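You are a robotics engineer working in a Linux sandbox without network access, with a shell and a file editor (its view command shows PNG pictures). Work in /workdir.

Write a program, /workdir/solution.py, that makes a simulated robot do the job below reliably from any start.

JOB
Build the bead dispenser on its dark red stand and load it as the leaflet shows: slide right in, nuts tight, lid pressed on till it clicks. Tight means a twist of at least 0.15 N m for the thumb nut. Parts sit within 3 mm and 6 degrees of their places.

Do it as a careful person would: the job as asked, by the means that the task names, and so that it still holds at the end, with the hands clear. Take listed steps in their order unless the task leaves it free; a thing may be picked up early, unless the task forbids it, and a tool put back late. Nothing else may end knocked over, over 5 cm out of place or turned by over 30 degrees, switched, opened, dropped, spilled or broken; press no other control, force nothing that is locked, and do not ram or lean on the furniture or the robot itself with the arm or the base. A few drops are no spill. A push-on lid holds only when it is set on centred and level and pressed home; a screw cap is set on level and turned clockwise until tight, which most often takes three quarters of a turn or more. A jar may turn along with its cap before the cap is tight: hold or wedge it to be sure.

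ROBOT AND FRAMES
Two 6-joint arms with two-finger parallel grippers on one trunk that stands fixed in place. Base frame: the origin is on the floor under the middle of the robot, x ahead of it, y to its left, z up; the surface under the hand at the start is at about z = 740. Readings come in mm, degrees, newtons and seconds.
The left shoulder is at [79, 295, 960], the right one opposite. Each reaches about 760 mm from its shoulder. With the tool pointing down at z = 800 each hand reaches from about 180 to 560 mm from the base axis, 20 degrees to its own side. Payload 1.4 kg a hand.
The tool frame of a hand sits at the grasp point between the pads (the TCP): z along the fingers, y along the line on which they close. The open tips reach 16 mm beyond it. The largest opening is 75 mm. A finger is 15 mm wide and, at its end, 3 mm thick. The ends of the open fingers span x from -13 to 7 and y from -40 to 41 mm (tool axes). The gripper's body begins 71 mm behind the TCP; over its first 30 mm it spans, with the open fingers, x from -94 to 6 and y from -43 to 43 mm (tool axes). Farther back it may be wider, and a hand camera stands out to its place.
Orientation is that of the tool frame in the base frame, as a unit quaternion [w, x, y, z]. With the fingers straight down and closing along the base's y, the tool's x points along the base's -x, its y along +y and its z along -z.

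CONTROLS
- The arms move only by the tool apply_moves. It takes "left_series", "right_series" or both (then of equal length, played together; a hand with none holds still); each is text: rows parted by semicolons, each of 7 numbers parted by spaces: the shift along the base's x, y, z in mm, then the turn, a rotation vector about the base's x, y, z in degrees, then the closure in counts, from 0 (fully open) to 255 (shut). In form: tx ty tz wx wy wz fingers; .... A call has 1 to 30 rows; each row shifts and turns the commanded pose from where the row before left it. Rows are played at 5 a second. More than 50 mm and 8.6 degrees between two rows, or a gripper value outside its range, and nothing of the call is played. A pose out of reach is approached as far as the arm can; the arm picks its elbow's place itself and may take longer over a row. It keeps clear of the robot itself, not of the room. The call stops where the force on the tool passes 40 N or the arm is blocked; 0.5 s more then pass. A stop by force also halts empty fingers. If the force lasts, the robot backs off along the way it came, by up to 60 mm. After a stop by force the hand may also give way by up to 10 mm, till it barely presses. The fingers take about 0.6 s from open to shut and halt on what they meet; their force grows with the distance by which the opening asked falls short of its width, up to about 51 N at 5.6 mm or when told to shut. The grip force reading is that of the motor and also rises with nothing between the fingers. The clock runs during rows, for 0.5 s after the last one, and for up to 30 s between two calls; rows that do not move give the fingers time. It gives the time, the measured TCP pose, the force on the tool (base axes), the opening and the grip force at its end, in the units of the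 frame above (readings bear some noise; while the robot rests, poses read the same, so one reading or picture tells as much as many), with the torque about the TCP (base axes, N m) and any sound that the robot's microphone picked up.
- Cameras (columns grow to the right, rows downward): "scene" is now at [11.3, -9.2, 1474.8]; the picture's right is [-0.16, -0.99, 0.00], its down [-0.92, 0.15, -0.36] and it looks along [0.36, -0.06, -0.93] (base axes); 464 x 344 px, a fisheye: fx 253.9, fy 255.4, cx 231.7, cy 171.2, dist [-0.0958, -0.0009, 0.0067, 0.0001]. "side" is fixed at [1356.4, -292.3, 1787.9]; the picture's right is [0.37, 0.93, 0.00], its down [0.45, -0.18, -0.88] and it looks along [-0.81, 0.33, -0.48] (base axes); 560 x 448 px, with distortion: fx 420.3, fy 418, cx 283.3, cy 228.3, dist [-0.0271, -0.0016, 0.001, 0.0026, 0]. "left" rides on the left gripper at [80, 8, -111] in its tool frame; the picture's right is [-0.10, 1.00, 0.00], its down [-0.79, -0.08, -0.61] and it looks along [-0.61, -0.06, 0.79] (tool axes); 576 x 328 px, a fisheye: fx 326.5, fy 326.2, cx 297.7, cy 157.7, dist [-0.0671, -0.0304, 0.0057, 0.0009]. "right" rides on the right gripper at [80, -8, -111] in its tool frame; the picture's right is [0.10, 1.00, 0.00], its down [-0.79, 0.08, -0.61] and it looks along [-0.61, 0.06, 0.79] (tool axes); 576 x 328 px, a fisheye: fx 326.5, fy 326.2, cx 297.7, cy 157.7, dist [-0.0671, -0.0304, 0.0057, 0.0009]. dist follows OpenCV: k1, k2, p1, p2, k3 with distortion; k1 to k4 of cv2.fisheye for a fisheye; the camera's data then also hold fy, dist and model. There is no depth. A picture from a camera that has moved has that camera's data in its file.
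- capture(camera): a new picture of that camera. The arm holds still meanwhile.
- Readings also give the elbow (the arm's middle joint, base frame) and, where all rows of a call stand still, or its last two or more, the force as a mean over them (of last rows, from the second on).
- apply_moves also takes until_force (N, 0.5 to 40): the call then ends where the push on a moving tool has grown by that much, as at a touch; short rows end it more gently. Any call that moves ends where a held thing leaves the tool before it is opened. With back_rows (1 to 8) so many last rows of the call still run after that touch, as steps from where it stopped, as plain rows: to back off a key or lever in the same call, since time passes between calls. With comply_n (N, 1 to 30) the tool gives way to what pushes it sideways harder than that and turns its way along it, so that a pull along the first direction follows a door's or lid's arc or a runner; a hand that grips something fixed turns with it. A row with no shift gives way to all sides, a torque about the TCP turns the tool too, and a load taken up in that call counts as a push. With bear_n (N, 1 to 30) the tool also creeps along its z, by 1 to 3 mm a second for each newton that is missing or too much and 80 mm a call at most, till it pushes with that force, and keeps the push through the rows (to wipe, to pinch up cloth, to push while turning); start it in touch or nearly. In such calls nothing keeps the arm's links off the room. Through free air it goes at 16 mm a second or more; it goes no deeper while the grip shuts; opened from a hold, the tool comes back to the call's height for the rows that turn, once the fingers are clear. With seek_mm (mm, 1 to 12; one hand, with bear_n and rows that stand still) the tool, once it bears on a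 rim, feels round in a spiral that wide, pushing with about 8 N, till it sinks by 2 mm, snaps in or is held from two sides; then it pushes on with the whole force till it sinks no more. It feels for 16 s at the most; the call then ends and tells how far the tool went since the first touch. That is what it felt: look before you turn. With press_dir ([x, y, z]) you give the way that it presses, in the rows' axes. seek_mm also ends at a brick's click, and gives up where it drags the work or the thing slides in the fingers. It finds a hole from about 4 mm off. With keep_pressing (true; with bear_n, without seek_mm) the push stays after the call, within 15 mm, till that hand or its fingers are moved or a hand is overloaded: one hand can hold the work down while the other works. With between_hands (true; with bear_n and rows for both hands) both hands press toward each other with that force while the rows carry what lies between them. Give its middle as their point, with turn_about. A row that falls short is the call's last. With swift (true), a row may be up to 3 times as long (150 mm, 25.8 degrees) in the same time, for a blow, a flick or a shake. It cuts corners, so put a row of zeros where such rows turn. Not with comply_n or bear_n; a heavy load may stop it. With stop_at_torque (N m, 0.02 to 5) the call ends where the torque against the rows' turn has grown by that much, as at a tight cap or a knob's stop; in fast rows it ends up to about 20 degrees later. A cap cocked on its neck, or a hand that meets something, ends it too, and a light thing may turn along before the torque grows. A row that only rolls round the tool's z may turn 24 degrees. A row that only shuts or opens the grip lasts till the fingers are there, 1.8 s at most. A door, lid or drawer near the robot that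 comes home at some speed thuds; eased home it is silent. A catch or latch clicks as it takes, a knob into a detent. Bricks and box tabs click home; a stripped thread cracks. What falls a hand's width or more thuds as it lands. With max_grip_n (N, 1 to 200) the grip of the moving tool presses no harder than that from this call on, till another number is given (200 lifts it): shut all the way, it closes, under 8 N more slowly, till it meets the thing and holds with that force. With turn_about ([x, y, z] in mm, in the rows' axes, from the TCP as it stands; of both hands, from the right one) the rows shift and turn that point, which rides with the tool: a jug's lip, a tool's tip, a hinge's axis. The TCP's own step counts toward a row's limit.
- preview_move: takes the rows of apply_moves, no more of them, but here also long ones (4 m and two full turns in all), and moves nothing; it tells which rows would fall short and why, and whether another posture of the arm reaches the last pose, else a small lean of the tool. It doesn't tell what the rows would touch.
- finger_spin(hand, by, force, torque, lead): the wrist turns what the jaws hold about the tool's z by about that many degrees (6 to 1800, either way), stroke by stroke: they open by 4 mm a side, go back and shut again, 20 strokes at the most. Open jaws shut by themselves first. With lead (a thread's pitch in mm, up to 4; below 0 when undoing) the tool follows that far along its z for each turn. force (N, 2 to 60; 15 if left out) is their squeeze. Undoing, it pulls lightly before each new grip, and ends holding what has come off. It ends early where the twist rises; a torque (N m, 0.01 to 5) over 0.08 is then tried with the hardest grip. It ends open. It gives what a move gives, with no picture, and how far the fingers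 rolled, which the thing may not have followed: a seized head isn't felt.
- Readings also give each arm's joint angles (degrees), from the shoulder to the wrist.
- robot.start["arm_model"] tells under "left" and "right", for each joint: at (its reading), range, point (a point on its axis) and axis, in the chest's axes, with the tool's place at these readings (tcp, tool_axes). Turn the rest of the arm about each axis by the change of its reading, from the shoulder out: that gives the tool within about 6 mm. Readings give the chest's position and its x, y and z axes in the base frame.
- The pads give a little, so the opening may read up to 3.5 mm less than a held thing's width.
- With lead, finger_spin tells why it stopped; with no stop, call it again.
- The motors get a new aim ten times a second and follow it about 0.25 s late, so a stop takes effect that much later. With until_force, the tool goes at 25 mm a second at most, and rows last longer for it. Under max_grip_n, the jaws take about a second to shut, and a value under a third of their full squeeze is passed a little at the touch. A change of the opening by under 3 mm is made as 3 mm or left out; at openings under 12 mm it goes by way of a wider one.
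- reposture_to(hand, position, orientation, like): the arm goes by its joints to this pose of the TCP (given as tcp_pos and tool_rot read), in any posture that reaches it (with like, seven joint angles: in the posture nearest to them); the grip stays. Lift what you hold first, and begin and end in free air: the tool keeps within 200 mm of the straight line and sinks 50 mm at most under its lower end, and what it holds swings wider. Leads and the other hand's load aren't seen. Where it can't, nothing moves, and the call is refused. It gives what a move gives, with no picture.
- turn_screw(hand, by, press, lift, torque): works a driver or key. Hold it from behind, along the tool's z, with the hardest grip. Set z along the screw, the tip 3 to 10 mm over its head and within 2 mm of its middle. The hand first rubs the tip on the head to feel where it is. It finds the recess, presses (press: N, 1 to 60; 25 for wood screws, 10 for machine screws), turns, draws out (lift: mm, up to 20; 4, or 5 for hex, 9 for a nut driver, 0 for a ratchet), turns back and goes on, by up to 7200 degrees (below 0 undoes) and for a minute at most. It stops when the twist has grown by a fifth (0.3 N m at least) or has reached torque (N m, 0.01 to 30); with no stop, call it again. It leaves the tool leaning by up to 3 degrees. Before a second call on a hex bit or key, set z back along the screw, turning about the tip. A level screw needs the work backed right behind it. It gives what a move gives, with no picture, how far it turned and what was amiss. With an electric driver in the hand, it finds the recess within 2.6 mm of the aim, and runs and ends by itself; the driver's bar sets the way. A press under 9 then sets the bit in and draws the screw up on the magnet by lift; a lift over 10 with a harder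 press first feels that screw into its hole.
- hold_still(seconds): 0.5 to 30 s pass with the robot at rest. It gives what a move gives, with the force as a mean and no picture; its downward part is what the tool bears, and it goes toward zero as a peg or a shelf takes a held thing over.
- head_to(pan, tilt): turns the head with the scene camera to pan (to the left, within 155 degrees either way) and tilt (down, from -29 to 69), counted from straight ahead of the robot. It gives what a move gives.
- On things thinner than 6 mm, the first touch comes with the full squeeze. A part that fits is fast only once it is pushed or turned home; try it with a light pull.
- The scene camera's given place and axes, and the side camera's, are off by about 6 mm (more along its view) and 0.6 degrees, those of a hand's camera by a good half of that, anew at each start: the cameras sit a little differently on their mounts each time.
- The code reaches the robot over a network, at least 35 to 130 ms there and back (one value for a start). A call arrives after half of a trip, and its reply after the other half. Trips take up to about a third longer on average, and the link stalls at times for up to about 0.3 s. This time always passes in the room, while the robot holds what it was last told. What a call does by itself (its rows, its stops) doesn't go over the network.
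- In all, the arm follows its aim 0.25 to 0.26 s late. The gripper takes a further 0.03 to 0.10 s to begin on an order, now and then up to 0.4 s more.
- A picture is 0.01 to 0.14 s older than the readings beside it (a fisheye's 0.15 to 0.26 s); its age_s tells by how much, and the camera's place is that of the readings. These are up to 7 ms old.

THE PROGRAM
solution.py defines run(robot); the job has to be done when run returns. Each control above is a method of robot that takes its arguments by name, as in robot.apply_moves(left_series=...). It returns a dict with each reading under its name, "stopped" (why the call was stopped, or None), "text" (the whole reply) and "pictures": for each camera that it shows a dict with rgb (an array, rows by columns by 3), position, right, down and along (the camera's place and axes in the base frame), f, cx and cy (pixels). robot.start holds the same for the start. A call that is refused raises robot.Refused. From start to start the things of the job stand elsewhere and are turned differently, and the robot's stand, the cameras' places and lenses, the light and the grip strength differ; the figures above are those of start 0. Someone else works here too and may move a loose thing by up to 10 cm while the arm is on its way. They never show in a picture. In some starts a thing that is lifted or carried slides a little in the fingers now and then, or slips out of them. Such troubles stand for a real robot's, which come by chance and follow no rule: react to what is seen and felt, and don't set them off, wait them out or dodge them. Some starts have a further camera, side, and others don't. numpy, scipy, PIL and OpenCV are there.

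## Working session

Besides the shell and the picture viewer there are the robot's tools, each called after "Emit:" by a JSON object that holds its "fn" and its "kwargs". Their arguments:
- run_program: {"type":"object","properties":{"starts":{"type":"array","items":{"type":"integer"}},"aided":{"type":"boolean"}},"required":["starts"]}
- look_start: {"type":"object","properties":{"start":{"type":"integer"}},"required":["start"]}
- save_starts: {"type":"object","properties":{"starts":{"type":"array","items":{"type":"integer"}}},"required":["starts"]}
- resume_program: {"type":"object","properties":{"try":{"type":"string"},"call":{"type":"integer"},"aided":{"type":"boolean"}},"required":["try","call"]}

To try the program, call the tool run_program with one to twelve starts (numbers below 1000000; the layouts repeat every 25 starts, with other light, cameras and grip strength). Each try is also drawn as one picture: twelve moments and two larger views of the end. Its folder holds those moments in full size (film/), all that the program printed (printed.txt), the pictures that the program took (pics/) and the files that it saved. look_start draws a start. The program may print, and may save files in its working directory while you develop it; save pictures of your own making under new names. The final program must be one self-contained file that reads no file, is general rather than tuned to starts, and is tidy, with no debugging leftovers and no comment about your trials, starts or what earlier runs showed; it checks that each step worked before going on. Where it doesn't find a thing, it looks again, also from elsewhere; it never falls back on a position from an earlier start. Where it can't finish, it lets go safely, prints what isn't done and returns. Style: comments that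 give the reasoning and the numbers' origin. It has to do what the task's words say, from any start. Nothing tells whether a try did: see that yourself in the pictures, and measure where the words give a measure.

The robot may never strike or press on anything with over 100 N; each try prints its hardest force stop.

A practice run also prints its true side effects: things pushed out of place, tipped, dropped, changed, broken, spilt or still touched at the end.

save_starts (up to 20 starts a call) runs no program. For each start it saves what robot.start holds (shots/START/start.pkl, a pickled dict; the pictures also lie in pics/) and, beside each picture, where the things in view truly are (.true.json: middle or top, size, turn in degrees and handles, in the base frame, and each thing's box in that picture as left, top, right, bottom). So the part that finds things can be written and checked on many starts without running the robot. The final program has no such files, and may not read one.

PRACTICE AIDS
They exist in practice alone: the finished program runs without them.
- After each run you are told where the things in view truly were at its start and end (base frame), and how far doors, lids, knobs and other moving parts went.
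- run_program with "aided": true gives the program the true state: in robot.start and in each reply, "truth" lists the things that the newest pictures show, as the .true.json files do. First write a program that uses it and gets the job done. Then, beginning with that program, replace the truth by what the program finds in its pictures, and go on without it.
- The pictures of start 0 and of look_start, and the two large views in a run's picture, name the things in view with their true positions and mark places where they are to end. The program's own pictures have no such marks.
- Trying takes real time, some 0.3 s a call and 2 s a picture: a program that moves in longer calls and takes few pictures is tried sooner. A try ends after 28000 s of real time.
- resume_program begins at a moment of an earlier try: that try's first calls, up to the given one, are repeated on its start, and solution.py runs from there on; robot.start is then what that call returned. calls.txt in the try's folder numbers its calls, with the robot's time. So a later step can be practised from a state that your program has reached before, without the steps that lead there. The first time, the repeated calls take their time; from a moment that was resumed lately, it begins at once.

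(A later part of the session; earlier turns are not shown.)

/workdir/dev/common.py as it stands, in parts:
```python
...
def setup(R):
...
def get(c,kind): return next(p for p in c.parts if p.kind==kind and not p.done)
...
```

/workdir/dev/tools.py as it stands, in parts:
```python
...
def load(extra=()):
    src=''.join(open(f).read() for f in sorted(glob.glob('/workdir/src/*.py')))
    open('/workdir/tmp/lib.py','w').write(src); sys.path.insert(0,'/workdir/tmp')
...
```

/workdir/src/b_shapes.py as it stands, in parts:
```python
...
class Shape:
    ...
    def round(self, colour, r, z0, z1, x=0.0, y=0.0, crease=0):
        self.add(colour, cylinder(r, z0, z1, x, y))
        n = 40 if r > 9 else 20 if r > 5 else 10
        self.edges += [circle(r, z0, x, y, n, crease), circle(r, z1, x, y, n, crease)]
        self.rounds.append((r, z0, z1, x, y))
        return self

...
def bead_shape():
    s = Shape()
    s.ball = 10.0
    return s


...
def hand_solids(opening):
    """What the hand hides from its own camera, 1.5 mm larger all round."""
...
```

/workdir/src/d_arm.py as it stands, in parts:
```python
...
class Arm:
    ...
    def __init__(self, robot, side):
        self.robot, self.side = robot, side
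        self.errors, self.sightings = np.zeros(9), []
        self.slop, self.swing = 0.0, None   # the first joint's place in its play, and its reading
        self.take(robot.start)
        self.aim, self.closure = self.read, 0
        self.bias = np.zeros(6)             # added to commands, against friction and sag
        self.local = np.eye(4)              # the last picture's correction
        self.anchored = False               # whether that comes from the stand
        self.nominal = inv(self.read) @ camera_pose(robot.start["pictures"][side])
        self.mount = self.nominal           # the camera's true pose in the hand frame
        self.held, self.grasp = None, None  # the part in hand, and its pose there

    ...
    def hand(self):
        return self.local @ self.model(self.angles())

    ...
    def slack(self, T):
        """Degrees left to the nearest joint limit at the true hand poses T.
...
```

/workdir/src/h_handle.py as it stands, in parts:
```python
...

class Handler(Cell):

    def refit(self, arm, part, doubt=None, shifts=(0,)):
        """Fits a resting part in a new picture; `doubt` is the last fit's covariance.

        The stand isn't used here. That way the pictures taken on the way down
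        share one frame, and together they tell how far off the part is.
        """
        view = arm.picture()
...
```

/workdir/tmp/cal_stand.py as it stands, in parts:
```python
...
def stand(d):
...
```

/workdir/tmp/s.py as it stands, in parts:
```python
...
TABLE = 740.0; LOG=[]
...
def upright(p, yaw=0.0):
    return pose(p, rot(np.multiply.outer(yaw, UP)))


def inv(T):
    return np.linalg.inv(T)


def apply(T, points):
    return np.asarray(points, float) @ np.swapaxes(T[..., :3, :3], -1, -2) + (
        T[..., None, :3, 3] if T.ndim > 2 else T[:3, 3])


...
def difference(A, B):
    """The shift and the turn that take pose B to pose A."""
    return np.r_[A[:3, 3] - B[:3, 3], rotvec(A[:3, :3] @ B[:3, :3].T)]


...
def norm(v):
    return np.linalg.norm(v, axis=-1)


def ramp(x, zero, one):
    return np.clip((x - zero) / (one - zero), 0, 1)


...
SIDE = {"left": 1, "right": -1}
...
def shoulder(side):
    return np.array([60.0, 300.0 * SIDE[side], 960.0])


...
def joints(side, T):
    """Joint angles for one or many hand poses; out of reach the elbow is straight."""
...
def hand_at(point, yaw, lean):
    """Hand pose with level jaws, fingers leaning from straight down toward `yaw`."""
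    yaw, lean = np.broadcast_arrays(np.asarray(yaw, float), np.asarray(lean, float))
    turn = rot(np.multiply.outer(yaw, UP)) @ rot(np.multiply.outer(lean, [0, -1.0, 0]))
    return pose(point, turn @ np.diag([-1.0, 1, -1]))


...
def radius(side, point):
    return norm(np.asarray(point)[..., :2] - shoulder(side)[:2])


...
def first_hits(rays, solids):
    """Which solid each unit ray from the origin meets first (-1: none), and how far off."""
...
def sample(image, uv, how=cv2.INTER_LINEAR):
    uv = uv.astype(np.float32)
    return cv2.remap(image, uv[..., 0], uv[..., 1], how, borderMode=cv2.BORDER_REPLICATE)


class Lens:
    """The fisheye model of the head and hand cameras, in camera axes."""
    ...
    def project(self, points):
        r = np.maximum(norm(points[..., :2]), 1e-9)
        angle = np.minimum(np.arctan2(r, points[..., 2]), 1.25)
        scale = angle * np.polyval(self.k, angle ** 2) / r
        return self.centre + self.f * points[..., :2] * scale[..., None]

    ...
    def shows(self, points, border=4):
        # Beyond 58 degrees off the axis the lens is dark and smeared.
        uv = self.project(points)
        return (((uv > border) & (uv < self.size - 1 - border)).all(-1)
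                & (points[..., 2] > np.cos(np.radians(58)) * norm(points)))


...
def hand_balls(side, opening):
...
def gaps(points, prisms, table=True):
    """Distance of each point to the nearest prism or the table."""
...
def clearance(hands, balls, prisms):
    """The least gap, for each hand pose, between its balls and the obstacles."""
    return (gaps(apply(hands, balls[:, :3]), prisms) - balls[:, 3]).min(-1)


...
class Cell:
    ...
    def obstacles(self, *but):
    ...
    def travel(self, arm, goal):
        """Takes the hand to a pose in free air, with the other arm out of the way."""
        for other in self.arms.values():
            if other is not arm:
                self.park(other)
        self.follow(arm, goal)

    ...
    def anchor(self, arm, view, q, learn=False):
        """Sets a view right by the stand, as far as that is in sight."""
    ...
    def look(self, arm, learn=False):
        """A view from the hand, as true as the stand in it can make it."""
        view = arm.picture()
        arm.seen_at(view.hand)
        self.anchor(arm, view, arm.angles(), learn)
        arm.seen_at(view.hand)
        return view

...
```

```bash
cd /workdir && cat dev/wrap.py dev/replay.py dev/harvest.py dev/hv.py dev/tools.py dev/pics.py dev/zoom.py dev/stops.py build.sh; ls runs tmp; ls shots/0 shots/0/pics
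```

```text
# ---- dev harness
import pickle, os, time, traceback
np.set_printoptions(precision=2,suppress=True,linewidth=170)
class Logged:
    def __init__(s,robot,replay=None):
        s._r=robot; s.Refused=robot.Refused; s.start=robot.start; s.log=[('start',{},s._pack(robot.start))]; s.truth=robot.start.get('truth')
    def _pack(s,r):
        r=dict(r)
        if 'pictures' in r:
            r['pictures']={k:dict(p,rgb=cv2.imencode('.png',p['rgb'])[1].tobytes()) for k,p in r['pictures'].items()}
        return r
    def __getattr__(s,name):
        def call(**kw):
            try: r=getattr(s._r,name)(**kw)
            except s.Refused as e:
                s.log.append((name,kw,('refused',str(e)))); print('REFUSED',name,e); raise
            s.log.append((name,kw,s._pack(r)))
            if 'truth' in r: s.truth=r['truth']
            return r
        return call
    def note(s,k,v): s.log.append(('note',k,v))
    def save(s): pickle.dump(s.log,open('log.pkl','wb'))
"""replay.py RUN [--src FILE] : re-runs a logged try offline; collects views with their fits in VIEWS."""
import sys,pickle,types,io,contextlib,os,numpy as np,cv2
np.set_printoptions(precision=2,suppress=True,linewidth=170)
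def unpack(r):
    r=dict(r)
    if 'pictures' in r: r['pictures']={k:dict(p,rgb=cv2.imdecode(np.frombuffer(p['rgb'],np.uint8),1)) for k,p in r['pictures'].items()}
    return r
class End(BaseException): pass
class Fake:
    class Refused(Exception): pass
    def __init__(s,log): s.L=[e for e in log if e[0]!='note']; s.start=unpack(s.L[0][2]); s.i=0
    def __getattr__(s,name):
        def call(**kw):
            s.i+=1
            if s.i>=len(s.L): raise End('log ends')
            n,k,r=s.L[s.i]
            if n!=name: raise End(f'diverged at call {s.i}: {name} vs {n}')
            if isinstance(r,tuple): raise s.Refused(r[1])
            return unpack(r)
        return call
def replay(run,src=None,quiet=True,upto=None):
    m=types.ModuleType('sol'); exec(compile(open(src or run+'/solution.py').read(),'sol','exec'),m.__dict__)
    fake=Fake(pickle.load(open(run+'/log.pkl','rb')))
    if upto: fake.L=fake.L[:upto+1]
    m.time=types.SimpleNamespace(sleep=lambda t:0,time=__import__('time').time,process_time=__import__('time').process_time)
    rec={}; init=m.View.__init__; fit=m.View.fit; cur=[None]
    def init2(s,picture,*a,**k): init(s,picture,*a,**k); s.call=fake.i; rec[fake.i]=dict(picture=picture,fits=[],T=s.T,hand=s.hand,opening=s.opening)
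    def fit2(s,shape,T0,doubt,others=(),*a,**k):
        f=fit(s,shape,T0,doubt,others,*a,**k); rec[s.call]['fits'].append((shape,T0,f,list(others),s.T,s.hand)); return f
    m.View.__init__=init2; m.View.fit=fit2; cwd=os.getcwd(); os.chdir('/tmp')
    try:
        with contextlib.redirect_stdout(io.StringIO() if quiet else sys.stdout): m.run(fake)
    except End as e: print(e)
    os.chdir(cwd); m.View.__init__=init; m.View.fit=fit
    return m,rec,fake
def overlay(m,r,call,s=1.5,minscore=0.0):
    v=m.View(r['picture'],r['T'],r['hand'],r['opening']); im=cv2.resize(r['picture']['rgb'][...,::-1],None,fx=s,fy=s,interpolation=cv2.INTER_CUBIC).copy()
    last={}
    for e in r['fits']:
        k=(id(e[0]),tuple(np.round(e[2].T[:2,3]/25))) if e[0].ball or len(e[0].solids)<4 else id(e[0])
        if k not in last or e[2].score*e[2].count**.5>=.95*last[k][2].score*last[k][2].count**.5: last[k]=e
    txt=str(call)
    for n,(shape,T0,f,others,T,hand) in enumerate(last.values()):
        if f.score<minscore: continue
        v.T,v.hand=T,hand; E,_=v.visible_edges(shape,f.T,getattr(v,'blockers',getattr(v,'surroundings',0))(others)); col=[(0,255,0),(255,255,0),(0,0,255),(255,0,255),(0,160,255)][n%5]
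        if len(E):
            for u in v.in_picture(E,f.T)[0]: cv2.circle(im,tuple(np.round((u+.5)*s-.5).astype(int)),1,col,-1)
        txt+=f' | {f.score:.2f}/{f.count}'
    if r['hand'] is not None: im=cv2.rotate(im,cv2.ROTATE_180).copy()
    cv2.putText(im,txt,(3,14),0,.45,(0,0,0),3);cv2.putText(im,txt,(3,14),0,.45,(0,255,255),1); return im
def grid(ims,cols,out='/workdir/tmp/m.png'):
    h=max(i.shape[0] for i in ims);w=max(i.shape[1] for i in ims);rows=(len(ims)+cols-1)//cols
    M=np.zeros((rows*h,cols*w,3),np.uint8)
    for k,i in enumerate(ims): r,c=divmod(k,cols);M[r*h:r*h+i.shape[0],c*w:c*w+i.shape[1]]=i
    cv2.imwrite(out,M)
if __name__=='__main__':
    # replay.py run scale cols idx,idx,... (indices into the list of pictures; a:b ranges)
    m,rec,f=replay(sys.argv[1]); calls=sorted(rec); print(calls); pick=[]
    for t in sys.argv[4].split(','):
        if ':' in t: a,b=t.split(':'); pick+=calls[int(a) if a else None:int(b) if b else None]
        elif t[0]=='c': pick.append(int(t[1:]))
        else: pick.append(calls[int(t)])
    grid([overlay(m,rec[c],c,float(sys.argv[2])) for c in pick],int(sys.argv[3]))
"""harvest.py RUN... : replays and stores per capture: picture, camera pose, fits by kind, truth."""
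import sys; sys.path.insert(0,'/workdir/dev')
from replay import *
for run in sys.argv[1:]:
    m,rec,f=replay(run); out=[]; names={id(v):k for k,v in m.SHAPES.items()}
    for c,r in rec.items():
        if r['hand'] is None: continue
        last={}
        for e in r['fits']:
            k=names.get(id(e[0]),'stand' if len(e[0].solids)>5 else 'finger')
            if k not in last or e[2].score*e[2].count**.5>=.95*last[k][1]*last[k][2]**.5: last[k]=(inv_:=np.linalg.inv(e[4])@e[2].T,e[2].score,e[2].count,e[4],e[5],len(e[0].solids))
        raw=f.L[c][2]; side=f.L[c][1]['camera']
        out.append(dict(call=c,side=side,picture=raw['pictures'][side],opening=r['opening'],fits=last,truth=raw.get('truth'),T=r['T'],hand=r['hand']))
    pickle.dump(out,open('/workdir/tmp/h_'+run.split('/')[-1]+'.pkl','wb')); print(run,len(out))
from tools import *
def unpack(p): return dict(p,rgb=cv2.imdecode(np.frombuffer(p['rgb'],np.uint8),1))
def items(kind,minscore=0.3,runs='*'):
    for f in sorted(glob.glob(f'/workdir/tmp/h_{runs}.pkl')):
        for h in pickle.load(open(f,'rb')):
            if kind in h['fits'] and h['fits'][kind][1]>=minscore:
                h['name']=f.split('/')[-1][2:-4]+':'+str(h['call']); yield h
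def view_of(h,kind):
    L,score,count,T,hand,n=h['fits'][kind]; return View(unpack(h['picture']),T,hand,h['opening']),T@L
import sys,glob,json,pickle,os,time
import numpy as np, cv2
np.set_printoptions(precision=2,suppress=True,linewidth=170)
def load(extra=()):
    src=''.join(open(f).read() for f in sorted(glob.glob('/workdir/src/*.py')))
    open('/workdir/tmp/lib.py','w').write(src); sys.path.insert(0,'/workdir/tmp')
load()
from lib import *
def draw(v,shape,T,others=(),s=3,im=None,col=(0,255,0)):
    if im is None: im=cv2.resize((v.rgb[...,::-1]*255).astype(np.uint8),None,fx=s,fy=s,interpolation=cv2.INTER_CUBIC).copy()
    E,_=v.visible_edges(shape,T,v.surroundings(others))
    if len(E):
        for u in v.in_picture(E,T)[0]: cv2.circle(im,tuple(np.round((u+.5)*s-.5).astype(int)),1 if s>1.5 else 0,col,-1)
    return im
def crop(v,im,p,s=3,w=200,h=150,flip=True):
    u=(v.lens.project(apply(inv(v.T),p))*s).astype(int);B=max(w,h)*2
    im=cv2.copyMakeBorder(im,B,B,B,B,0);u=np.clip(u+B,[w,h],[im.shape[1]-w,im.shape[0]-h])
    o=im[u[1]-h:u[1]+h,u[0]-w:u[0]+w]
    return cv2.rotate(o,cv2.ROTATE_180).copy() if flip else o.copy()
def label(im,t): cv2.putText(im,t,(3,14),0,.45,(0,0,0),3);cv2.putText(im,t,(3,14),0,.45,(0,255,255),1);return im
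def grid(ims,cols,out='/workdir/tmp/m.png'):
    h=max(i.shape[0] for i in ims);w=max(i.shape[1] for i in ims);rows=(len(ims)+cols-1)//cols
    M=np.zeros((rows*h,cols*w,3),np.uint8)
    for k,i in enumerate(ims): r,c=divmod(k,cols);M[r*h:r*h+i.shape[0],c*w:c*w+i.shape[1]]=i
    cv2.imwrite(out,M)
def read_pose(r,side):
    w,x,y,z=r[side+'_tool_rot'];return pose(r[side+'_tcp_pos'],Rotation.from_quat([x,y,z,w]).as_matrix())@PINCH
def truths(s):
    T={}
    for f in glob.glob(f'/workdir/shots/{s}/pics/*.true.json'):
        for t in json.load(open(f))['things']: T[(t['name'],tuple(t['centre']))]=t
    return list(T.values())
"""pics.py RUN : lists captures; pics.py RUN scale cols c1,c2.. shows raw pictures (no replay)."""
import sys,pickle,cv2,numpy as np
sys.path.insert(0,'/workdir/dev')
from replay import grid
L=[e for e in pickle.load(open(sys.argv[1]+'/log.pkl','rb')) if e[0]!='note']
if len(sys.argv)==2:
    print(' '.join(f"{i}{e[1]['camera'][0]}@{e[2]['clock']:.0f}" if 'clock' in e[2] else f"{i}{e[1]['camera'][0]}" for i,e in enumerate(L) if e[0]=='capture')); sys.exit()
ims=[]
for c in sys.argv[4].split(','):
    e=L[int(c)]; k,p=next(iter(e[2]['pictures'].items())); im=cv2.imdecode(np.frombuffer(p['rgb'],np.uint8),1)[...,::-1]
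    if k!='scene': im=cv2.rotate(im,cv2.ROTATE_180)
    if len(sys.argv)>5: x0,x1,y0,y1=map(int,sys.argv[5].split(',')); im=im[y0:y1,x0:x1]
    s=float(sys.argv[2]); im=cv2.resize(im,None,fx=s,fy=s,interpolation=cv2.INTER_CUBIC).copy(); cv2.putText(im,c,(3,14),0,.5,(0,255,255),1); ims.append(im)
grid(ims,int(sys.argv[3]))
"""zoom.py RUN scale cols calls x0,x1,y0,y1 : overlay crops (rotated picture coordinates)."""
import sys; sys.path.insert(0,'/workdir/dev')
from replay import *
calls=[int(c) for c in sys.argv[4].split(',')]
m,rec,f=replay(sys.argv[1],upto=max(calls)+1); s=float(sys.argv[2]); x0,x1,y0,y1=[int(int(v)*s) for v in sys.argv[5].split(',')]
grid([overlay(m,rec[c],c,s)[y0:y1,x0:x1] for c in calls],int(sys.argv[3]))
import sys,pickle,re
L=[e for e in pickle.load(open(sys.argv[1]+'/log.pkl','rb')) if e[0]!='note']
lo,hi=(int(sys.argv[2]),int(sys.argv[3])) if len(sys.argv)>2 else (0,len(L))
for i,e in enumerate(L):
    if not lo<=i<=hi or i==0: continue
    if isinstance(e[2],tuple): print(i,e[2]); continue
    r=e[2]; x=[l for l in r['text'].split('\n') if not l.startswith(('left','right','chest','head','clock','stops so far','picture'))]
    if e[0]=='apply_moves' and (x or len(sys.argv)>4):
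        s='left' if 'left_series' in e[1] else 'right'
        print(i,s[0],e[1][s+'_series'].count(';')+1,r[s+'_tcp_pos'],r[s+'_joint angles'],r[s+'_force'],' | '.join(x)[:260])
#!/bin/bash
# ./build.sh            -> final file;  ./build.sh dev/a.py dev/b.py -> with dev files appended
cd /workdir; cat src/*.py "$@" > solution.py; python3 -m py_compile solution.py && wc -l solution.py
runs:
002_start1
003_start1
004_start1
005_start1
006_start1
006_start2
006_start3
007_start14
007_start17
007_start6
008_start14
008_start17
008_start5
008_start6
009_start13
009_start14
009_start17
010_start12
010_start13
010_start14
010_start17
011_start12
011_start14
011_start17

tmp:
ba.pkl
ba.py
cal_f.py
cal_parts.py
cal_stand.py
grav.py
h_007_start6.pkl
h_009_start13.pkl
h_009_start14.pkl
h_009_start17.pkl
h_010_start12.pkl
h_010_start14.pkl
h_010_start17.pkl
lib.py
m.png
m2.png
m3.png
m4.png
mont.py
s.py
settle_17.pkl
sight.pkl
stand.pkl
stands.pkl
t.py
t1.py
t2.py
t3.py
t4.py
t5.py
t6.py
x.py
x2.py
shots/0:
pics
start.pkl

shots/0/pics:
000_left.json
000_left.png
000_left.true.json
000_right.json
000_right.png
000_right.true.json
000_scene.json
000_scene.png
000_scene.true.json
000_side.json
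000_side.png
000_side.true.json
```

```bash
cd /workdir && python3 dev/pics.py runs/011_start12 && python3 - <<'E'
import json
t=json.load(open('shots/0/pics/000_side.true.json'))
print(t.keys())
for x in t['things']: print(x)
E
```

```text
4s 6l 8l 10l 13r 15r 17r 21l 23l 25l 28l 32l 34l 37l 42l 56l 58l 60l 62l 66l 70l 72l 76l 84l 96l 98l 100l 102l 105l 109l 111l 115l 120l 125l 129l 132l 133l 135l 137l 139l 150l 167l 184l 201l 218l 227l 232l 235l 237l 239l 241l 245l 247l 251l 254l 259l 264l 267l 268l 271l 273l 275l 283l 300l 317l 334l 351l 360l 365l 369r 371r 373r 375r 379r 381r 387r 395r 403r 412r 417l 419l 421l 428l 432l 434l 439l 446l 450l 458l 461l 464l 466l 468l 476l 480l 482l 489l 499l 501l 503l 505l 510l 514l 516l 521l 527l 531r 533r 535r 537r 545r 549r 551r 558r 568r 573l 575l 577l 582l 586l 588l 592l 595l 597l 601l 604l
dict_keys(['time_s', 'things'])
{'name': 'dispenser slide', 'centre': [442.0, 407.0, 759.0], 'size': [135.0, 34.0, 37.0], 'yaw': 124.0, 'tilt': 0, 'foot_top_z': [740.0, 777.0], 'box': [357, 319, 381, 350]}
{'name': 'dispenser cover', 'centre': [325.0, 229.0, 750.0], 'size': [116.0, 80.0, 21.0], 'yaw': 39.0, 'tilt': 0, 'foot_top_z': [740.0, 761.0], 'box': [291, 316, 328, 340]}
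{'name': 'dispenser tube', 'centre': [521.0, -235.0, 781.0], 'size': [40.0, 40.0, 82.0], 'yaw': -3.0, 'tilt': 0, 'foot_top_z': [740.0, 822.0], 'box': [182, 387, 197, 415]}
{'name': 'catch cup', 'centre': [602.0, 75.0, 749.0], 'size': [44.0, 44.0, 19.0], 'yaw': -167.0, 'tilt': 0, 'foot_top_z': [740.0, 759.0], 'box': [294, 390, 310, 407]}
{'name': 'gumball bead', 'centre': [285.0, 23.0, 762.0], 'size': [20.0, 20.0, 20.0], 'yaw': -120.0, 'tilt': 0, 'foot_top_z': [752.0, 772.0], 'box': [249, 327, 255, 333]}
{'name': 'gumball bead', 'centre': [341.0, -69.0, 750.0], 'size': [20.0, 20.0, 20.0], 'yaw': 127.0, 'tilt': 0, 'foot_top_z': [740.0, 760.0], 'box': [228, 348, 234, 354]}
{'name': 'gumball bead', 'centre': [283.0, -83.0, 762.0], 'size': [20.0, 20.0, 20.0], 'yaw': 18.0, 'tilt': 3, 'foot_top_z': [751.0, 773.0], 'box': [219, 335, 225, 341]}
{'name': 'thumb nut', 'centre': [478.0, 250.0, 747.0], 'size': [22.0, 22.0, 14.0], 'yaw': -168.0, 'tilt': 0, 'foot_top_z': [740.0, 754.0], 'box': [332, 351, 338, 358]}
{'name': 'thumb nut', 'centre': [426.0, 177.0, 747.0], 'size': [22.0, 22.0, 14.0], 'yaw': -3.0, 'tilt': 0, 'foot_top_z': [740.0, 754.0], 'box': [305, 346, 312, 353]}
{'name': 'dispenser lid', 'centre': [453.0, -178.0, 746.0], 'size': [42.0, 42.0, 13.0], 'yaw': -28.0, 'tilt': 0, 'foot_top_z': [740.0, 753.0], 'box': [199, 380, 213, 393]}
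{'name': 'bead rest', 'centre': [302.0, -35.0, 747.0], 'size': [150.0, 50.0, 15.0], 'yaw': -93.0, 'tilt': 0, 'foot_top_z': [740.0, 755.0], 'box': [214, 331, 260, 352]}
{'name': 'capsule cup', 'centre': [530.0, -325.0, 754.0], 'size': [44.0, 44.0, 28.0], 'yaw': -90.0, 'tilt': 0, 'foot_top_z': [740.0, 768.0], 'box': [152, 411, 169, 429]}
```

View /workdir/start0/pics/000_scene.png

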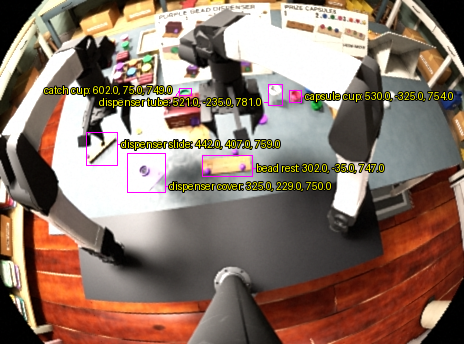

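```bash
cd /workdir && python3 dev/pics.py runs/011_start12 1 3 4,6,8,10,13,15,17,21,42
```

```text
(no output)
```

View /workdir/tmp/m.png

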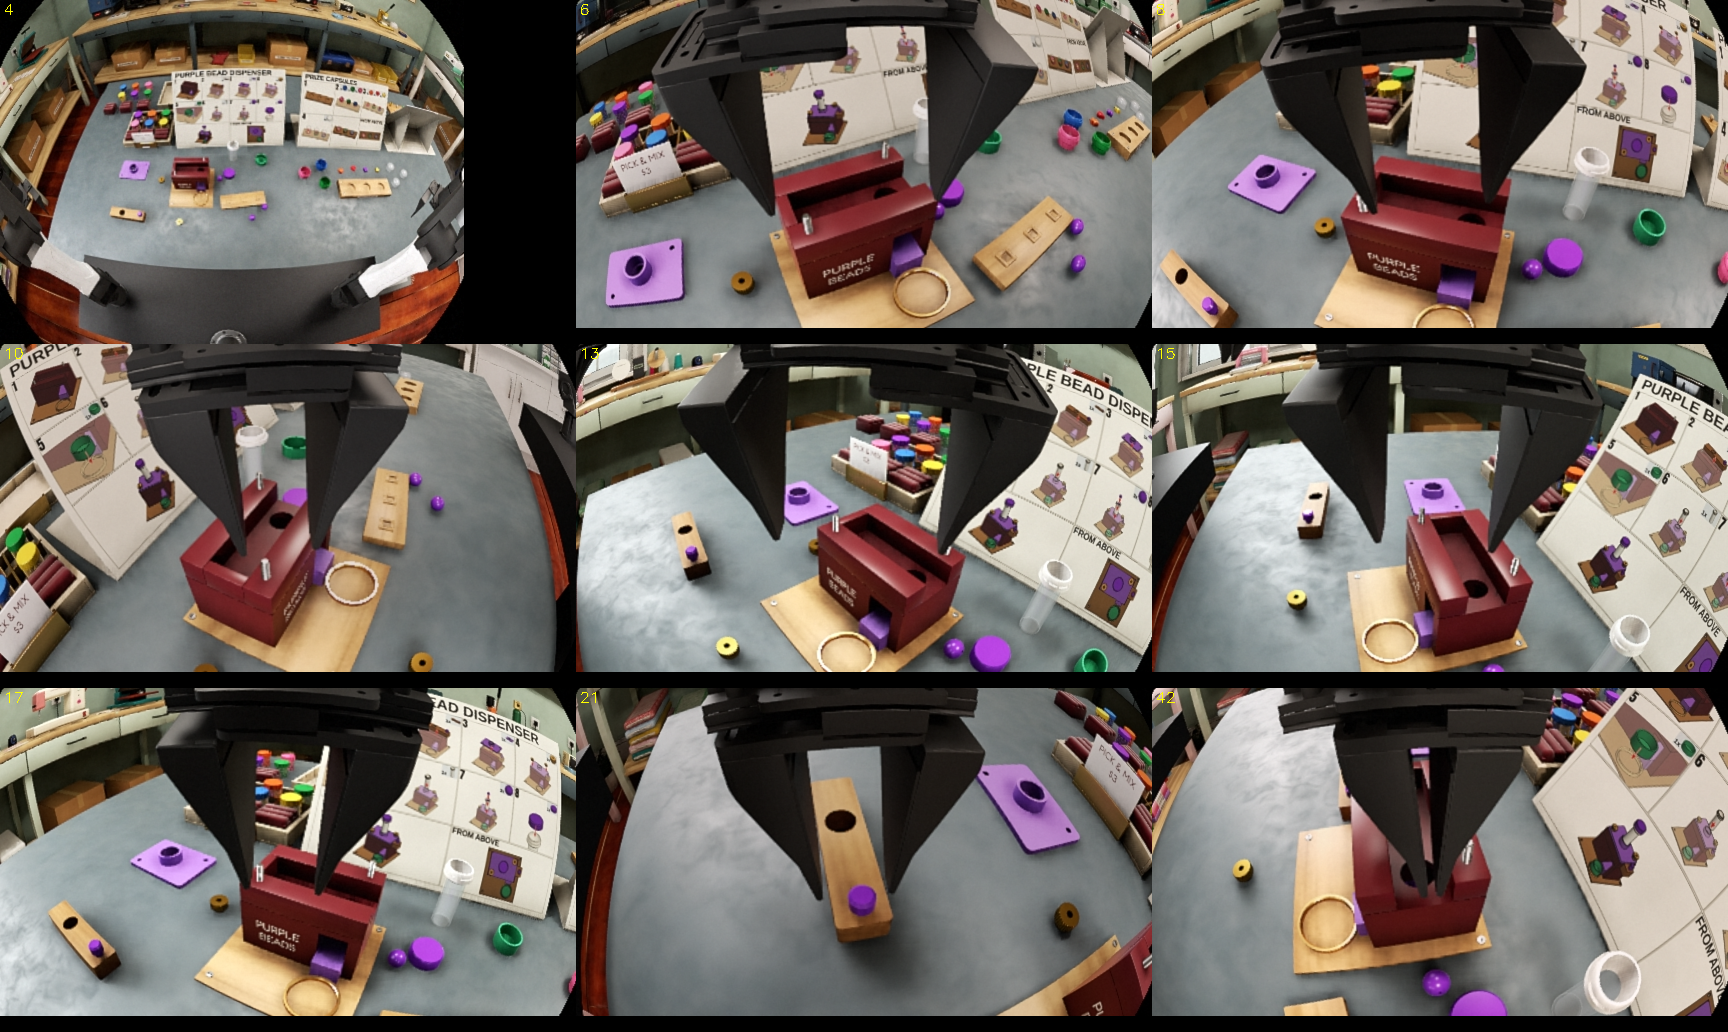

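```bash
cd /workdir && cat > src/g_find.py <<'E'


# ------------------------------------------------------------------ searching

def area_grid(pitch):
    """Table points in the stand's frame: the bench in front of the leaflets."""
    x, y = np.meshgrid(np.arange(-460, 581, pitch), np.arange(-360, 161, pitch))
    return np.stack([x, y, 0 * x], -1).astype(float)


class Finder(Cell):

    def lookouts(self, arm, cells):
        """Hand poses to search from, and how well each shows each cell, from 0 to 1."""
        out, swing, height, turn, lean = np.array(list(itertools.product(
            (220, 300, 380, 460), range(-75, 61, 15), (150, 210), (-70, -35, 0, 35, 70), (-20, 0))), float).T
        swing *= SIDE[arm.side]
        points = shoulder(arm.side) * [1, 1, 0] + np.c_[
            out * np.cos(np.radians(swing)), out * np.sin(np.radians(swing)), TABLE + height]
        hands = hand_at(points, swing + turn, lean)
        hands = hands[(arm.slack(hands) > 6) & (points[:, 0] > 230)
                      & (clearance(hands, hand_balls(arm.side, 0), self.obstacles()) > 45)]
        cameras, lens = hands @ arm.mount, arm.lens
        # The shut fingers, widened by half a small part, hide the same pixels from everywhere.
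        rays = lens.rays(np.stack(np.meshgrid(*[np.arange(0.0, n, 4) for n in lens.size]), -1))
        free = first_hits(rays.reshape(-1, 3), hand_solids(0) @ arm.mount)[0] < 0
        free = cv2.erode(np.float32(free.reshape(rays.shape[:2]) & lens.shows(rays)), np.ones((9, 9)))
        local, back = apply(inv(cameras), cells), cameras[:, None, :3, 3] - cells
        worth = sample(free, lens.project(local) / 4)
        worth *= ramp(norm(back), 540, 330) * ramp(back[..., 2] / norm(back), 0.45, 0.75)
        for z in (25, 50, 75):
            worth *= gaps(cells + back * z / back[..., 2:], self.obstacles()[:1]) > 5
        return hands, worth

    def views_of(self, cells, weights):
        """Yields views, each time from where most of what is unseen shows."""
        spots = [(arm, *self.lookouts(arm, cells)) for arm in self.arms.values()]
        weights = np.array(weights, float)
        while True:
            arm, hands, worth = max(spots, key=lambda s: (s[2] @ weights).max())
            k = (worth @ weights).argmax()
            weights *= 1 - 0.8 * worth[k]
            worth[k] = 0
            arm.closure = 255
            self.travel(arm, hands[k])
            yield self.look(arm, learn=True)
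E
python3 - <<'E'
import re
p='/workdir/src/d_arm.py'; s=open(p).read()
s=s.replace('''        self.nominal = inv(''','''        self.lens = Lens(robot.start["pictures"][side])
        self.nominal = inv(''')
open(p,'w').write(s)
p='/workdir/src/h_handle.py'; s=open(p).read()
s=s.replace('class Handler(Cell)','class Handler(Finder)')
open(p,'w').write(s)
p='/workdir/src/b_shapes.py'; s=open(p).read()
s=s.replace('s.ball = 10.0','s.ball = 9.7')
open(p,'w').write(s)
E
cat > dev/e7.py <<'E'

def main(R):
    c=setup(R); c.parts=[]
    cells=apply(c.stand,area_grid(20).reshape(-1,3)); cells=cells[np.minimum(radius('left',cells),radius('right',cells))<680]
    w=ramp(norm(cells[:,:2]-c.stand[:2,3]),700,300)
    t=time.process_time(); out=[]
    for k,v in zip(range(8),c.views_of(cells,w)):
        e=R.log[-1]; side=e[1]['camera']; print(k,side,v.hand[:3,3],round(v.anchor.score,2),v.anchor.count,difference(v.anchor.T,c.stand),time.process_time()-t)
        out.append(dict(picture=e[2]['pictures'][side],T=v.T,hand=v.hand,opening=v.opening,truth=e[2].get('truth'),side=side))
    pickle.dump(dict(stand=c.stand,views=out),open('survey.pkl','wb'))
E
./build.sh dev/wrap.py dev/common.py dev/e7.py
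python3 - <<'E'
import sys; sys.path.insert(0,'/workdir/dev')
from tools import *
import types
st=pickle.load(open('/workdir/shots/0/start.pkl','rb'))
c=Handler(types.SimpleNamespace(start=st)); c.stand=upright([505,129,740],-90)
cells=apply(c.stand,area_grid(20).reshape(-1,3)); cells=cells[np.minimum(radius('left',cells),radius('right',cells))<680]
w=ramp(norm(cells[:,:2]-c.stand[:2,3]),700,300); t=time.time()
spots=[(a,*c.lookouts(a,cells)) for a in c.arms.values()]; print(time.time()-t,len(cells),[s[2].shape for s in spots])
for i in range(8):
    arm,hands,worth=max(spots,key=lambda s:(s[2]@w).max()); k=(worth@w).argmax(); print(arm.side,hands[k][:3,3],joints(arm.side,hands[k]).round(),round(worth[k]@w),round(w.sum())); w*=1-.8*worth[k]
E
```

```text
1330 solution.py
0.3712630271911621 1431 [(323, 1431), (323, 1431)]
left [319.81 150.   890.  ] [21. 34. 86. 78. 81. 25.] 236 1152
left [427.05 201.65 890.  ] [15. 36. 76. 68. 90. -0.] 175 963
right [ 427.05 -201.65  890.  ] [ 2. 41. 74. 76. 73. 55.] 161 823
right [250.    29.09 890.  ] [47. 41. 74. 76. 73. 55.] 134 694
left [389.09 490.   890.  ] [-43.  41.  74.  76.  73.  55.] 122 587
right [ 427.05 -201.65  890.  ] [15. 36. 76. 68. 90. -0.] 92 490
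left [440. 300. 890.] [-13.  41.  74.  76.  73.  55.] 81 416
left [389.09 110.   890.  ] [ 43.  41.  74.  76. 107. -55.] 58 352
```

Emit:
{"fn": "run_program", "kwargs": {"starts": [0,2,3,4,5,8,9,14], "aided": true}}

```text
start 0: the program ran to its end; ended at 99 s after 38 calls; force stops 0; side effects: none; picture: runs/012_start0/film.png
truly, at the start (base frame, mm): dispenser slide middle [442.0, 407.0, 759.0], turned 124.0 degrees; dispenser cover middle [325.0, 229.0, 750.0], turned 39.0 degrees; dispenser tube middle [521.0, -235.0, 781.0], turned -3.0 degrees; catch cup middle [602.0, 75.0, 749.0], turned -167.0 degrees; gumball bead middle [285.0, 23.0, 762.0], turned -120.0 degrees; gumball bead middle [341.0, -69.0, 750.0], turned 127.0 degrees; gumball bead middle [283.0, -83.0, 762.0], turned 18.0 degrees; thumb nut middle [478.0, 250.0, 747.0], turned -168.0 degrees; thumb nut middle [426.0, 177.0, 747.0], turned -3.0 degrees; dispenser lid middle [453.0, -178.0, 746.0], turned -28.0 degrees; bead rest middle [302.0, -35.0, 747.0], turned -93.0 degrees; capsule cup middle [530.0, -325.0, 754.0], turned -90.0 degrees
truly, at the end (base frame, mm): dispenser slide middle [442.0, 407.0, 759.0], turned 124.0 degrees; dispenser cover middle [325.0, 229.0, 750.0], turned 39.0 degrees; dispenser tube middle [521.0, -235.0, 781.0], turned -3.0 degrees; catch cup middle [602.0, 75.0, 749.0], turned -167.0 degrees; gumball bead middle [285.0, 23.0, 762.0], turned -120.0 degrees; gumball bead middle [341.0, -69.0, 750.0], turned 127.0 degrees; gumball bead middle [283.0, -83.0, 762.0], turned 18.0 degrees; thumb nut middle [478.0, 250.0, 747.0], turned -168.0 degrees; thumb nut middle [426.0, 177.0, 747.0], turned -3.0 degrees; dispenser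 lid middle [453.0, -178.0, 746.0], turned -28.0 degrees; finished sample tray middle [754.0, 290.0, 782.0], turned 90.0 degrees; capsule cup middle [485.0, -398.0, 754.0], turned -90.0 degrees; bead rest middle [302.0, -35.0, 747.0], turned -93.0 degrees; ring cushion middle [905.0, 360.0, 759.0], turned 93.0 degrees; dispenser leaflet middle [761.0, -62.0, 873.0], turned -91.0 degrees; puffy flower charm middle [544.0, -485.0, 746.0], turned -60.0 degrees

start 2: the program ran to its end; ended at 90 s after 37 calls; force stops 0; side effects: none; picture: runs/012_start2/film.png
truly, at the start (base frame, mm): dispenser slide middle [445.0, 218.0, 759.0], turned 172.0 degrees; dispenser cover middle [643.0, 270.0, 750.0], turned -59.0 degrees; dispenser tube middle [526.0, -206.0, 781.0], turned 151.0 degrees; catch cup middle [576.0, -349.0, 749.0], turned 116.0 degrees; gumball bead middle [418.0, -58.0, 762.0], turned -36.0 degrees; gumball bead middle [382.0, -129.0, 750.0], turned 36.0 degrees; gumball bead middle [472.0, -279.0, 750.0], turned 12.0 degrees; thumb nut middle [493.0, 161.0, 747.0], turned 75.0 degrees; thumb nut middle [682.0, 97.0, 747.0], turned -153.0 degrees; dispenser lid middle [636.0, -162.0, 746.0], turned 64.0 degrees; bead rest middle [425.0, -131.0, 747.0], turned -76.0 degrees; capsule cup middle [585.0, -498.0, 754.0], turned -90.0 degrees
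truly, at the end (base frame, mm): dispenser slide middle [445.0, 218.0, 759.0], turned 172.0 degrees; dispenser cover middle [643.0, 270.0, 750.0], turned -59.0 degrees; dispenser tube middle [526.0, -206.0, 781.0], turned 151.0 degrees; catch cup middle [576.0, -349.0, 749.0], turned 116.0 degrees; gumball bead middle [382.0, -129.0, 750.0], turned 36.0 degrees; gumball bead middle [472.0, -279.0, 750.0], turned 12.0 degrees; thumb nut middle [493.0, 161.0, 747.0], turned 75.0 degrees; thumb nut middle [682.0, 97.0, 747.0], turned -153.0 degrees; dispenser lid middle [636.0, -162.0, 746.0], turned 64.0 degrees; bead rest middle [425.0, -131.0, 747.0], turned -76.0 degrees; capsule cup middle [630.0, -425.0, 754.0], turned -90.0 degrees; capsule cup middle [585.0, -498.0, 754.0], turned -90.0 degrees; dispenser leaflet middle [832.0, -160.0, 873.0], turned -89.0 degrees; capsule cup middle [665.0, -500.0, 754.0], turned -90.0 degrees

start 3: the program ran to its end; ended at 104 s after 40 calls; force stops 0; side effects: none; picture: runs/012_start3/film.png
truly, at the start (base frame, mm): dispenser slide middle [402.0, 277.0, 759.0], turned 88.0 degrees; dispenser cover middle [628.0, 183.0, 750.0], turned 76.0 degrees; dispenser tube middle [552.0, -107.0, 781.0], turned 164.0 degrees; catch cup middle [306.0, -82.0, 749.0], turned -45.0 degrees; gumball bead middle [492.0, -2.0, 754.0], turned -109.0 degrees; gumball bead middle [452.0, -139.0, 762.0], turned -141.0 degrees; gumball bead middle [405.0, -196.0, 750.0], turned 139.0 degrees; thumb nut middle [413.0, 54.0, 747.0], turned -170.0 degrees; thumb nut middle [518.0, 218.0, 747.0], turned -85.0 degrees; dispenser lid middle [491.0, -271.0, 746.0], turned 12.0 degrees; capsule cup middle [535.0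, -448.0, 754.0], turned -90.0 degrees; capsule cup middle [580.0, -375.0, 754.0], turned -90.0 degrees; puffy flower charm middle [594.0, -535.0, 746.0], turned -60.0 degrees; capsule cup middle [615.0, -450.0, 754.0], turned -90.0 degrees; bead rest middle [470.0, -152.0, 747.0], turned -92.0 degrees; puffy heart charm middle [605.0, -600.0, 746.0], turned -85.0 degrees
truly, at the end (base frame, mm): dispenser slide middle [402.0, 277.0, 759.0], turned 88.0 degrees; dispenser cover middle [628.0, 183.0, 750.0], turned 76.0 degrees; dispenser tube middle [552.0, -107.0, 781.0], turned 164.0 degrees; catch cup middle [306.0, -82.0, 749.0], turned -45.0 degrees; gumball bead middle [492.0, -2.0, 754.0], turned -109.0 degrees; gumball bead middle [452.0, -139.0, 762.0], turned -141.0 degrees; gumball bead middle [405.0, -196.0, 750.0], turned 139.0 degrees; thumb nut middle [413.0, 54.0, 747.0], turned -170.0 degrees; thumb nut middle [518.0, 218.0, 747.0], turned -85.0 degrees; dispenser lid middle [491.0, -271.0, 746.0], turned 12.0 degrees; capsule cup middle [580.0, -375.0, 754.0], turned -90.0 degrees; bead rest middle [470.0, -152.0, 747.0], turned -92.0 degrees; capsule cup middle [535.0, -448.0, 754.0], turned -90.0 degrees; capsule cup middle [615.0, -450.0, 754.0], turned -90.0 degrees; puffy flower charm middle [594.0, -535.0, 746.0], turned -60.0 degrees; puffy heart charm middle [605.0, -600.0, 746.0], turned -85.0 degrees

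start 4: the program ran to its end; ended at 88 s after 36 calls; force stops 0; side effects: none; picture: runs/012_start4/film.png
truly, at the start (base frame, mm): dispenser slide middle [635.0, -22.0, 759.0], turned -44.0 degrees; dispenser cover middle [604.0, -315.0, 750.0], turned 48.0 degrees; dispenser tube middle [463.0, -453.0, 781.0], turned 51.0 degrees; catch cup middle [517.0, -81.0, 749.0], turned 80.0 degrees; gumball bead middle [413.0, -192.0, 750.0], turned 17.0 degrees; gumball bead middle [281.0, -278.0, 750.0], turned -95.0 degrees; gumball bead middle [311.0, -331.0, 762.0], turned -63.0 degrees; thumb nut middle [578.0, -147.0, 747.0], turned 32.0 degrees; thumb nut middle [643.0, -218.0, 747.0], turned -30.0 degrees; dispenser lid middle [522.0, -397.0, 746.0], turned -128.0 degrees; bead rest middle [331.0, -316.0, 747.0], turned -134.0 degrees; capsule cup middle [251.0, -569.0, 754.0], turned -135.0 degrees; capsule cup middle [168.0, -589.0, 754.0], turned -135.0 degrees; dispenser leaflet middle [606.0, -540.0, 873.0], turned -135.0 degrees; capsule cup middle [223.0, -647.0, 754.0], turned -135.0 degrees
truly, at the end (base frame, mm): dispenser slide middle [635.0, -22.0, 759.0], turned -44.0 degrees; dispenser cover middle [604.0, -315.0, 750.0], turned 48.0 degrees; dispenser tube middle [463.0, -453.0, 781.0], turned 51.0 degrees; catch cup middle [517.0, -81.0, 749.0], turned 80.0 degrees; gumball bead middle [413.0, -192.0, 750.0], turned 17.0 degrees; gumball bead middle [281.0, -278.0, 750.0], turned -95.0 degrees; gumball bead middle [311.0, -331.0, 762.0], turned -63.0 degrees; thumb nut middle [578.0, -147.0, 747.0], turned 32.0 degrees; thumb nut middle [643.0, -218.0, 747.0], turned -30.0 degrees; dispenser lid middle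 [522.0, -397.0, 746.0], turned -128.0 degrees; bead rest middle [331.0, -316.0, 747.0], turned -134.0 degrees; dispenser leaflet middle [606.0, -540.0, 873.0], turned -135.0 degrees; finished sample tray middle [844.0, -293.0, 782.0], turned 45.0 degrees

start 5: the program ran to its end; ended at 98 s after 39 calls; force stops 0; side effects: none; picture: runs/012_start5/film.png
truly, at the start (base frame, mm): dispenser slide middle [372.0, 205.0, 759.0], turned 133.0 degrees; dispenser cover middle [564.0, 185.0, 750.0], turned -129.0 degrees; dispenser tube middle [599.0, 32.0, 781.0], turned -90.0 degrees; catch cup middle [338.0, -22.0, 749.0], turned 53.0 degrees; gumball bead middle [442.0, 9.0, 754.0], turned -131.0 degrees; gumball bead middle [364.0, -208.0, 750.0], turned 92.0 degrees; gumball bead middle [396.0, -301.0, 750.0], turned 30.0 degrees; thumb nut middle [460.0, 131.0, 747.0], turned -64.0 degrees; thumb nut middle [608.0, 83.0, 747.0], turned -155.0 degrees; dispenser lid middle [536.0, -218.0, 746.0], turned 169.0 degrees; bead rest middle [438.0, -249.0, 747.0], turned -91.0 degrees
truly, at the end (base frame, mm): dispenser slide middle [372.0, 205.0, 759.0], turned 133.0 degrees; dispenser cover middle [564.0, 185.0, 750.0], turned -129.0 degrees; dispenser tube middle [599.0, 32.0, 781.0], turned -90.0 degrees; catch cup middle [338.0, -22.0, 749.0], turned 53.0 degrees; gumball bead middle [442.0, 9.0, 754.0], turned -131.0 degrees; gumball bead middle [364.0, -208.0, 750.0], turned 92.0 degrees; gumball bead middle [396.0, -301.0, 750.0], turned 30.0 degrees; thumb nut middle [460.0, 131.0, 747.0], turned -64.0 degrees; thumb nut middle [608.0, 83.0, 747.0], turned -155.0 degrees; dispenser lid middle [536.0, -218.0, 746.0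], turned 169.0 degrees; capsule cup middle [530.0, -425.0, 754.0], turned -90.0 degrees; capsule cup middle [485.0, -498.0, 754.0], turned -90.0 degrees; bead rest middle [438.0, -249.0, 747.0], turned -91.0 degrees; capsule cup middle [565.0, -500.0, 754.0], turned -90.0 degrees; puffy flower charm middle [544.0, -585.0, 746.0], turned -60.0 degrees; puffy heart charm middle [555.0, -650.0, 746.0], turned -85.0 degrees

start 8: the program ran to its end; ended at 83 s after 36 calls; force stops 0; side effects: none; picture: runs/012_start8/film.png
truly, at the start (base frame, mm): dispenser slide middle [129.0, 524.0, 759.0], turned 173.0 degrees; dispenser cover middle [177.0, 650.0, 750.0], turned 146.0 degrees; dispenser tube middle [573.0, 166.0, 781.0], turned 178.0 degrees; catch cup middle [689.0, 303.0, 749.0], turned -8.0 degrees; gumball bead middle [333.0, 437.0, 754.0], turned -18.0 degrees; gumball bead middle [410.0, 225.0, 750.0], turned 8.0 degrees; gumball bead middle [524.0, 242.0, 764.0], turned -45.0 degrees; thumb nut middle [210.0, 339.0, 747.0], turned 149.0 degrees; thumb nut middle [295.0, 528.0, 747.0], turned -50.0 degrees; dispenser lid middle [596.0, 316.0, 746.0], turned 99.0 degrees; bead rest middle [489.0, 277.0, 747.0], turned -45.0 degrees
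truly, at the end (base frame, mm): dispenser slide middle [129.0, 524.0, 759.0], turned 173.0 degrees; dispenser cover middle [177.0, 650.0, 750.0], turned 146.0 degrees; dispenser tube middle [573.0, 166.0, 781.0], turned 178.0 degrees; catch cup middle [689.0, 303.0, 749.0], turned -8.0 degrees; gumball bead middle [333.0, 437.0, 754.0], turned -18.0 degrees; gumball bead middle [410.0, 225.0, 750.0], turned 8.0 degrees; gumball bead middle [524.0, 242.0, 764.0], turned -45.0 degrees; thumb nut middle [210.0, 339.0, 747.0], turned 149.0 degrees; thumb nut middle [295.0, 528.0, 747.0], turned -50.0 degrees; dispenser lid middle [596.0, 316.0, 746.0], turned 99.0 degrees; bead rest middle [489.0, 277.0, 747.0], turned -45.0 degrees; capsule cup middle [711.0, 180.0, 754.0], turned -45.0 degrees; capsule cup middle [730.0, 97.0, 754.0], turned -45.0 degrees; capsule cup middle [788.0, 152.0, 754.0], turned -45.0 degrees; dispenser leaflet middle [697.0, 504.0, 873.0], turned -44.0 degrees

start 9: the program ran to its end; ended at 69 s after 34 calls; force stops 0; side effects: none; picture: runs/012_start9/film.png
truly, at the start (base frame, mm): dispenser slide middle [623.0, -14.0, 759.0], turned -27.0 degrees; dispenser cover middle [741.0, -208.0, 750.0], turned 107.0 degrees; dispenser tube middle [395.0, -518.0, 781.0], turned 140.0 degrees; catch cup middle [238.0, -474.0, 749.0], turned -43.0 degrees; gumball bead middle [345.0, -313.0, 750.0], turned -81.0 degrees; gumball bead middle [371.0, -387.0, 762.0], turned 147.0 degrees; gumball bead middle [355.0, -431.0, 764.0], turned -133.0 degrees; thumb nut middle [440.0, -93.0, 747.0], turned 97.0 degrees; thumb nut middle [579.0, -206.0, 747.0], turned -157.0 degrees; dispenser lid middle [490.0, -439.0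, 746.0], turned 141.0 degrees; bead rest middle [388.0, -394.0, 747.0], turned -133.0 degrees; capsule cup middle [286.0, -605.0, 754.0], turned -135.0 degrees; capsule cup middle [203.0, -624.0, 754.0], turned -135.0 degrees; capsule cup middle [258.0, -682.0, 754.0], turned -135.0 degrees; dispenser leaflet middle [632.0, -580.0, 873.0], turned -137.0 degrees; puffy flower charm middle [184.0, -728.0, 746.0], turned -105.0 degrees
truly, at the end (base frame, mm): dispenser slide middle [623.0, -14.0, 759.0], turned -27.0 degrees; dispenser cover middle [741.0, -208.0, 750.0], turned 107.0 degrees; dispenser tube middle [395.0, -518.0, 781.0], turned 140.0 degrees; catch cup middle [238.0, -474.0, 749.0], turned -43.0 degrees; gumball bead middle [345.0, -313.0, 750.0], turned -81.0 degrees; gumball bead middle [371.0, -387.0, 762.0], turned 147.0 degrees; gumball bead middle [355.0, -431.0, 764.0], turned -133.0 degrees; thumb nut middle [440.0, -93.0, 747.0], turned 97.0 degrees; thumb nut middle [579.0, -206.0, 747.0], turned -157.0 degrees; dispenser lid middle [490.0, -439.0, 746.0], turned 141.0 degrees; bead rest middle [388.0, -394.0, 747.0], turned -133.0 degrees

start 14: the program ran to its end; ended at 90 s after 38 calls; force stops 0; side effects: none; picture: runs/012_start14/film.png
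truly, at the start (base frame, mm): dispenser slide middle [291.0, 345.0, 759.0], turned 80.0 degrees; dispenser cover middle [556.0, 239.0, 750.0], turned -178.0 degrees; dispenser tube middle [327.0, -252.0, 781.0], turned -106.0 degrees; catch cup middle [606.0, 29.0, 749.0], turned -134.0 degrees; gumball bead middle [517.0, -105.0, 764.0], turned -85.0 degrees; gumball bead middle [522.0, -155.0, 764.0], turned -85.0 degrees; gumball bead middle [547.0, -298.0, 750.0], turned 108.0 degrees; thumb nut middle [332.0, 221.0, 747.0], turned -155.0 degrees; thumb nut middle [329.0, 133.0, 747.0], turned -176.0 degrees; dispenser lid middle [602.0, -109.0, 746.0], turned 93.0 degrees; capsule cup middle [485.0, -398.0, 754.0], turned -90.0 degrees; puffy flower charm middle [544.0, -485.0, 746.0], turned -60.0 degrees; capsule cup middle [530.0, -326.0, 754.0], turned -90.0 degrees; puffy heart charm middle [555.0, -550.0, 746.0], turned -85.0 degrees; capsule cup middle [565.0, -400.0, 754.0], turned -90.0 degrees; puffy butterfly charm middle [551.0, -610.0, 746.0], turned -78.0 degrees
truly, at the end (base frame, mm): dispenser slide middle [291.0, 345.0, 759.0], turned 80.0 degrees; dispenser cover middle [556.0, 239.0, 750.0], turned -178.0 degrees; dispenser tube middle [327.0, -252.0, 781.0], turned -106.0 degrees; catch cup middle [606.0, 29.0, 749.0], turned -134.0 degrees; gumball bead middle [517.0, -105.0, 764.0], turned -85.0 degrees; gumball bead middle [522.0, -155.0, 764.0], turned -85.0 degrees; gumball bead middle [547.0, -298.0, 750.0], turned 108.0 degrees; thumb nut middle [332.0, 221.0, 747.0], turned -155.0 degrees; thumb nut middle [329.0, 133.0, 747.0], turned -176.0 degrees; dispenser lid middle [602.0, -109.0, 746.0], turned 93.0 degrees; bead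 rest middle [522.0, -155.0, 747.0], turned -85.0 degrees; capsule cup middle [530.0, -326.0, 754.0], turned -90.0 degrees; capsule cup middle [485.0, -398.0, 754.0], turned -90.0 degrees; capsule cup middle [565.0, -400.0, 754.0], turned -90.0 degrees; puffy flower charm middle [544.0, -485.0, 746.0], turned -60.0 degrees; dispenser leaflet middle [751.0, -60.0, 873.0], turned -90.0 degrees
```

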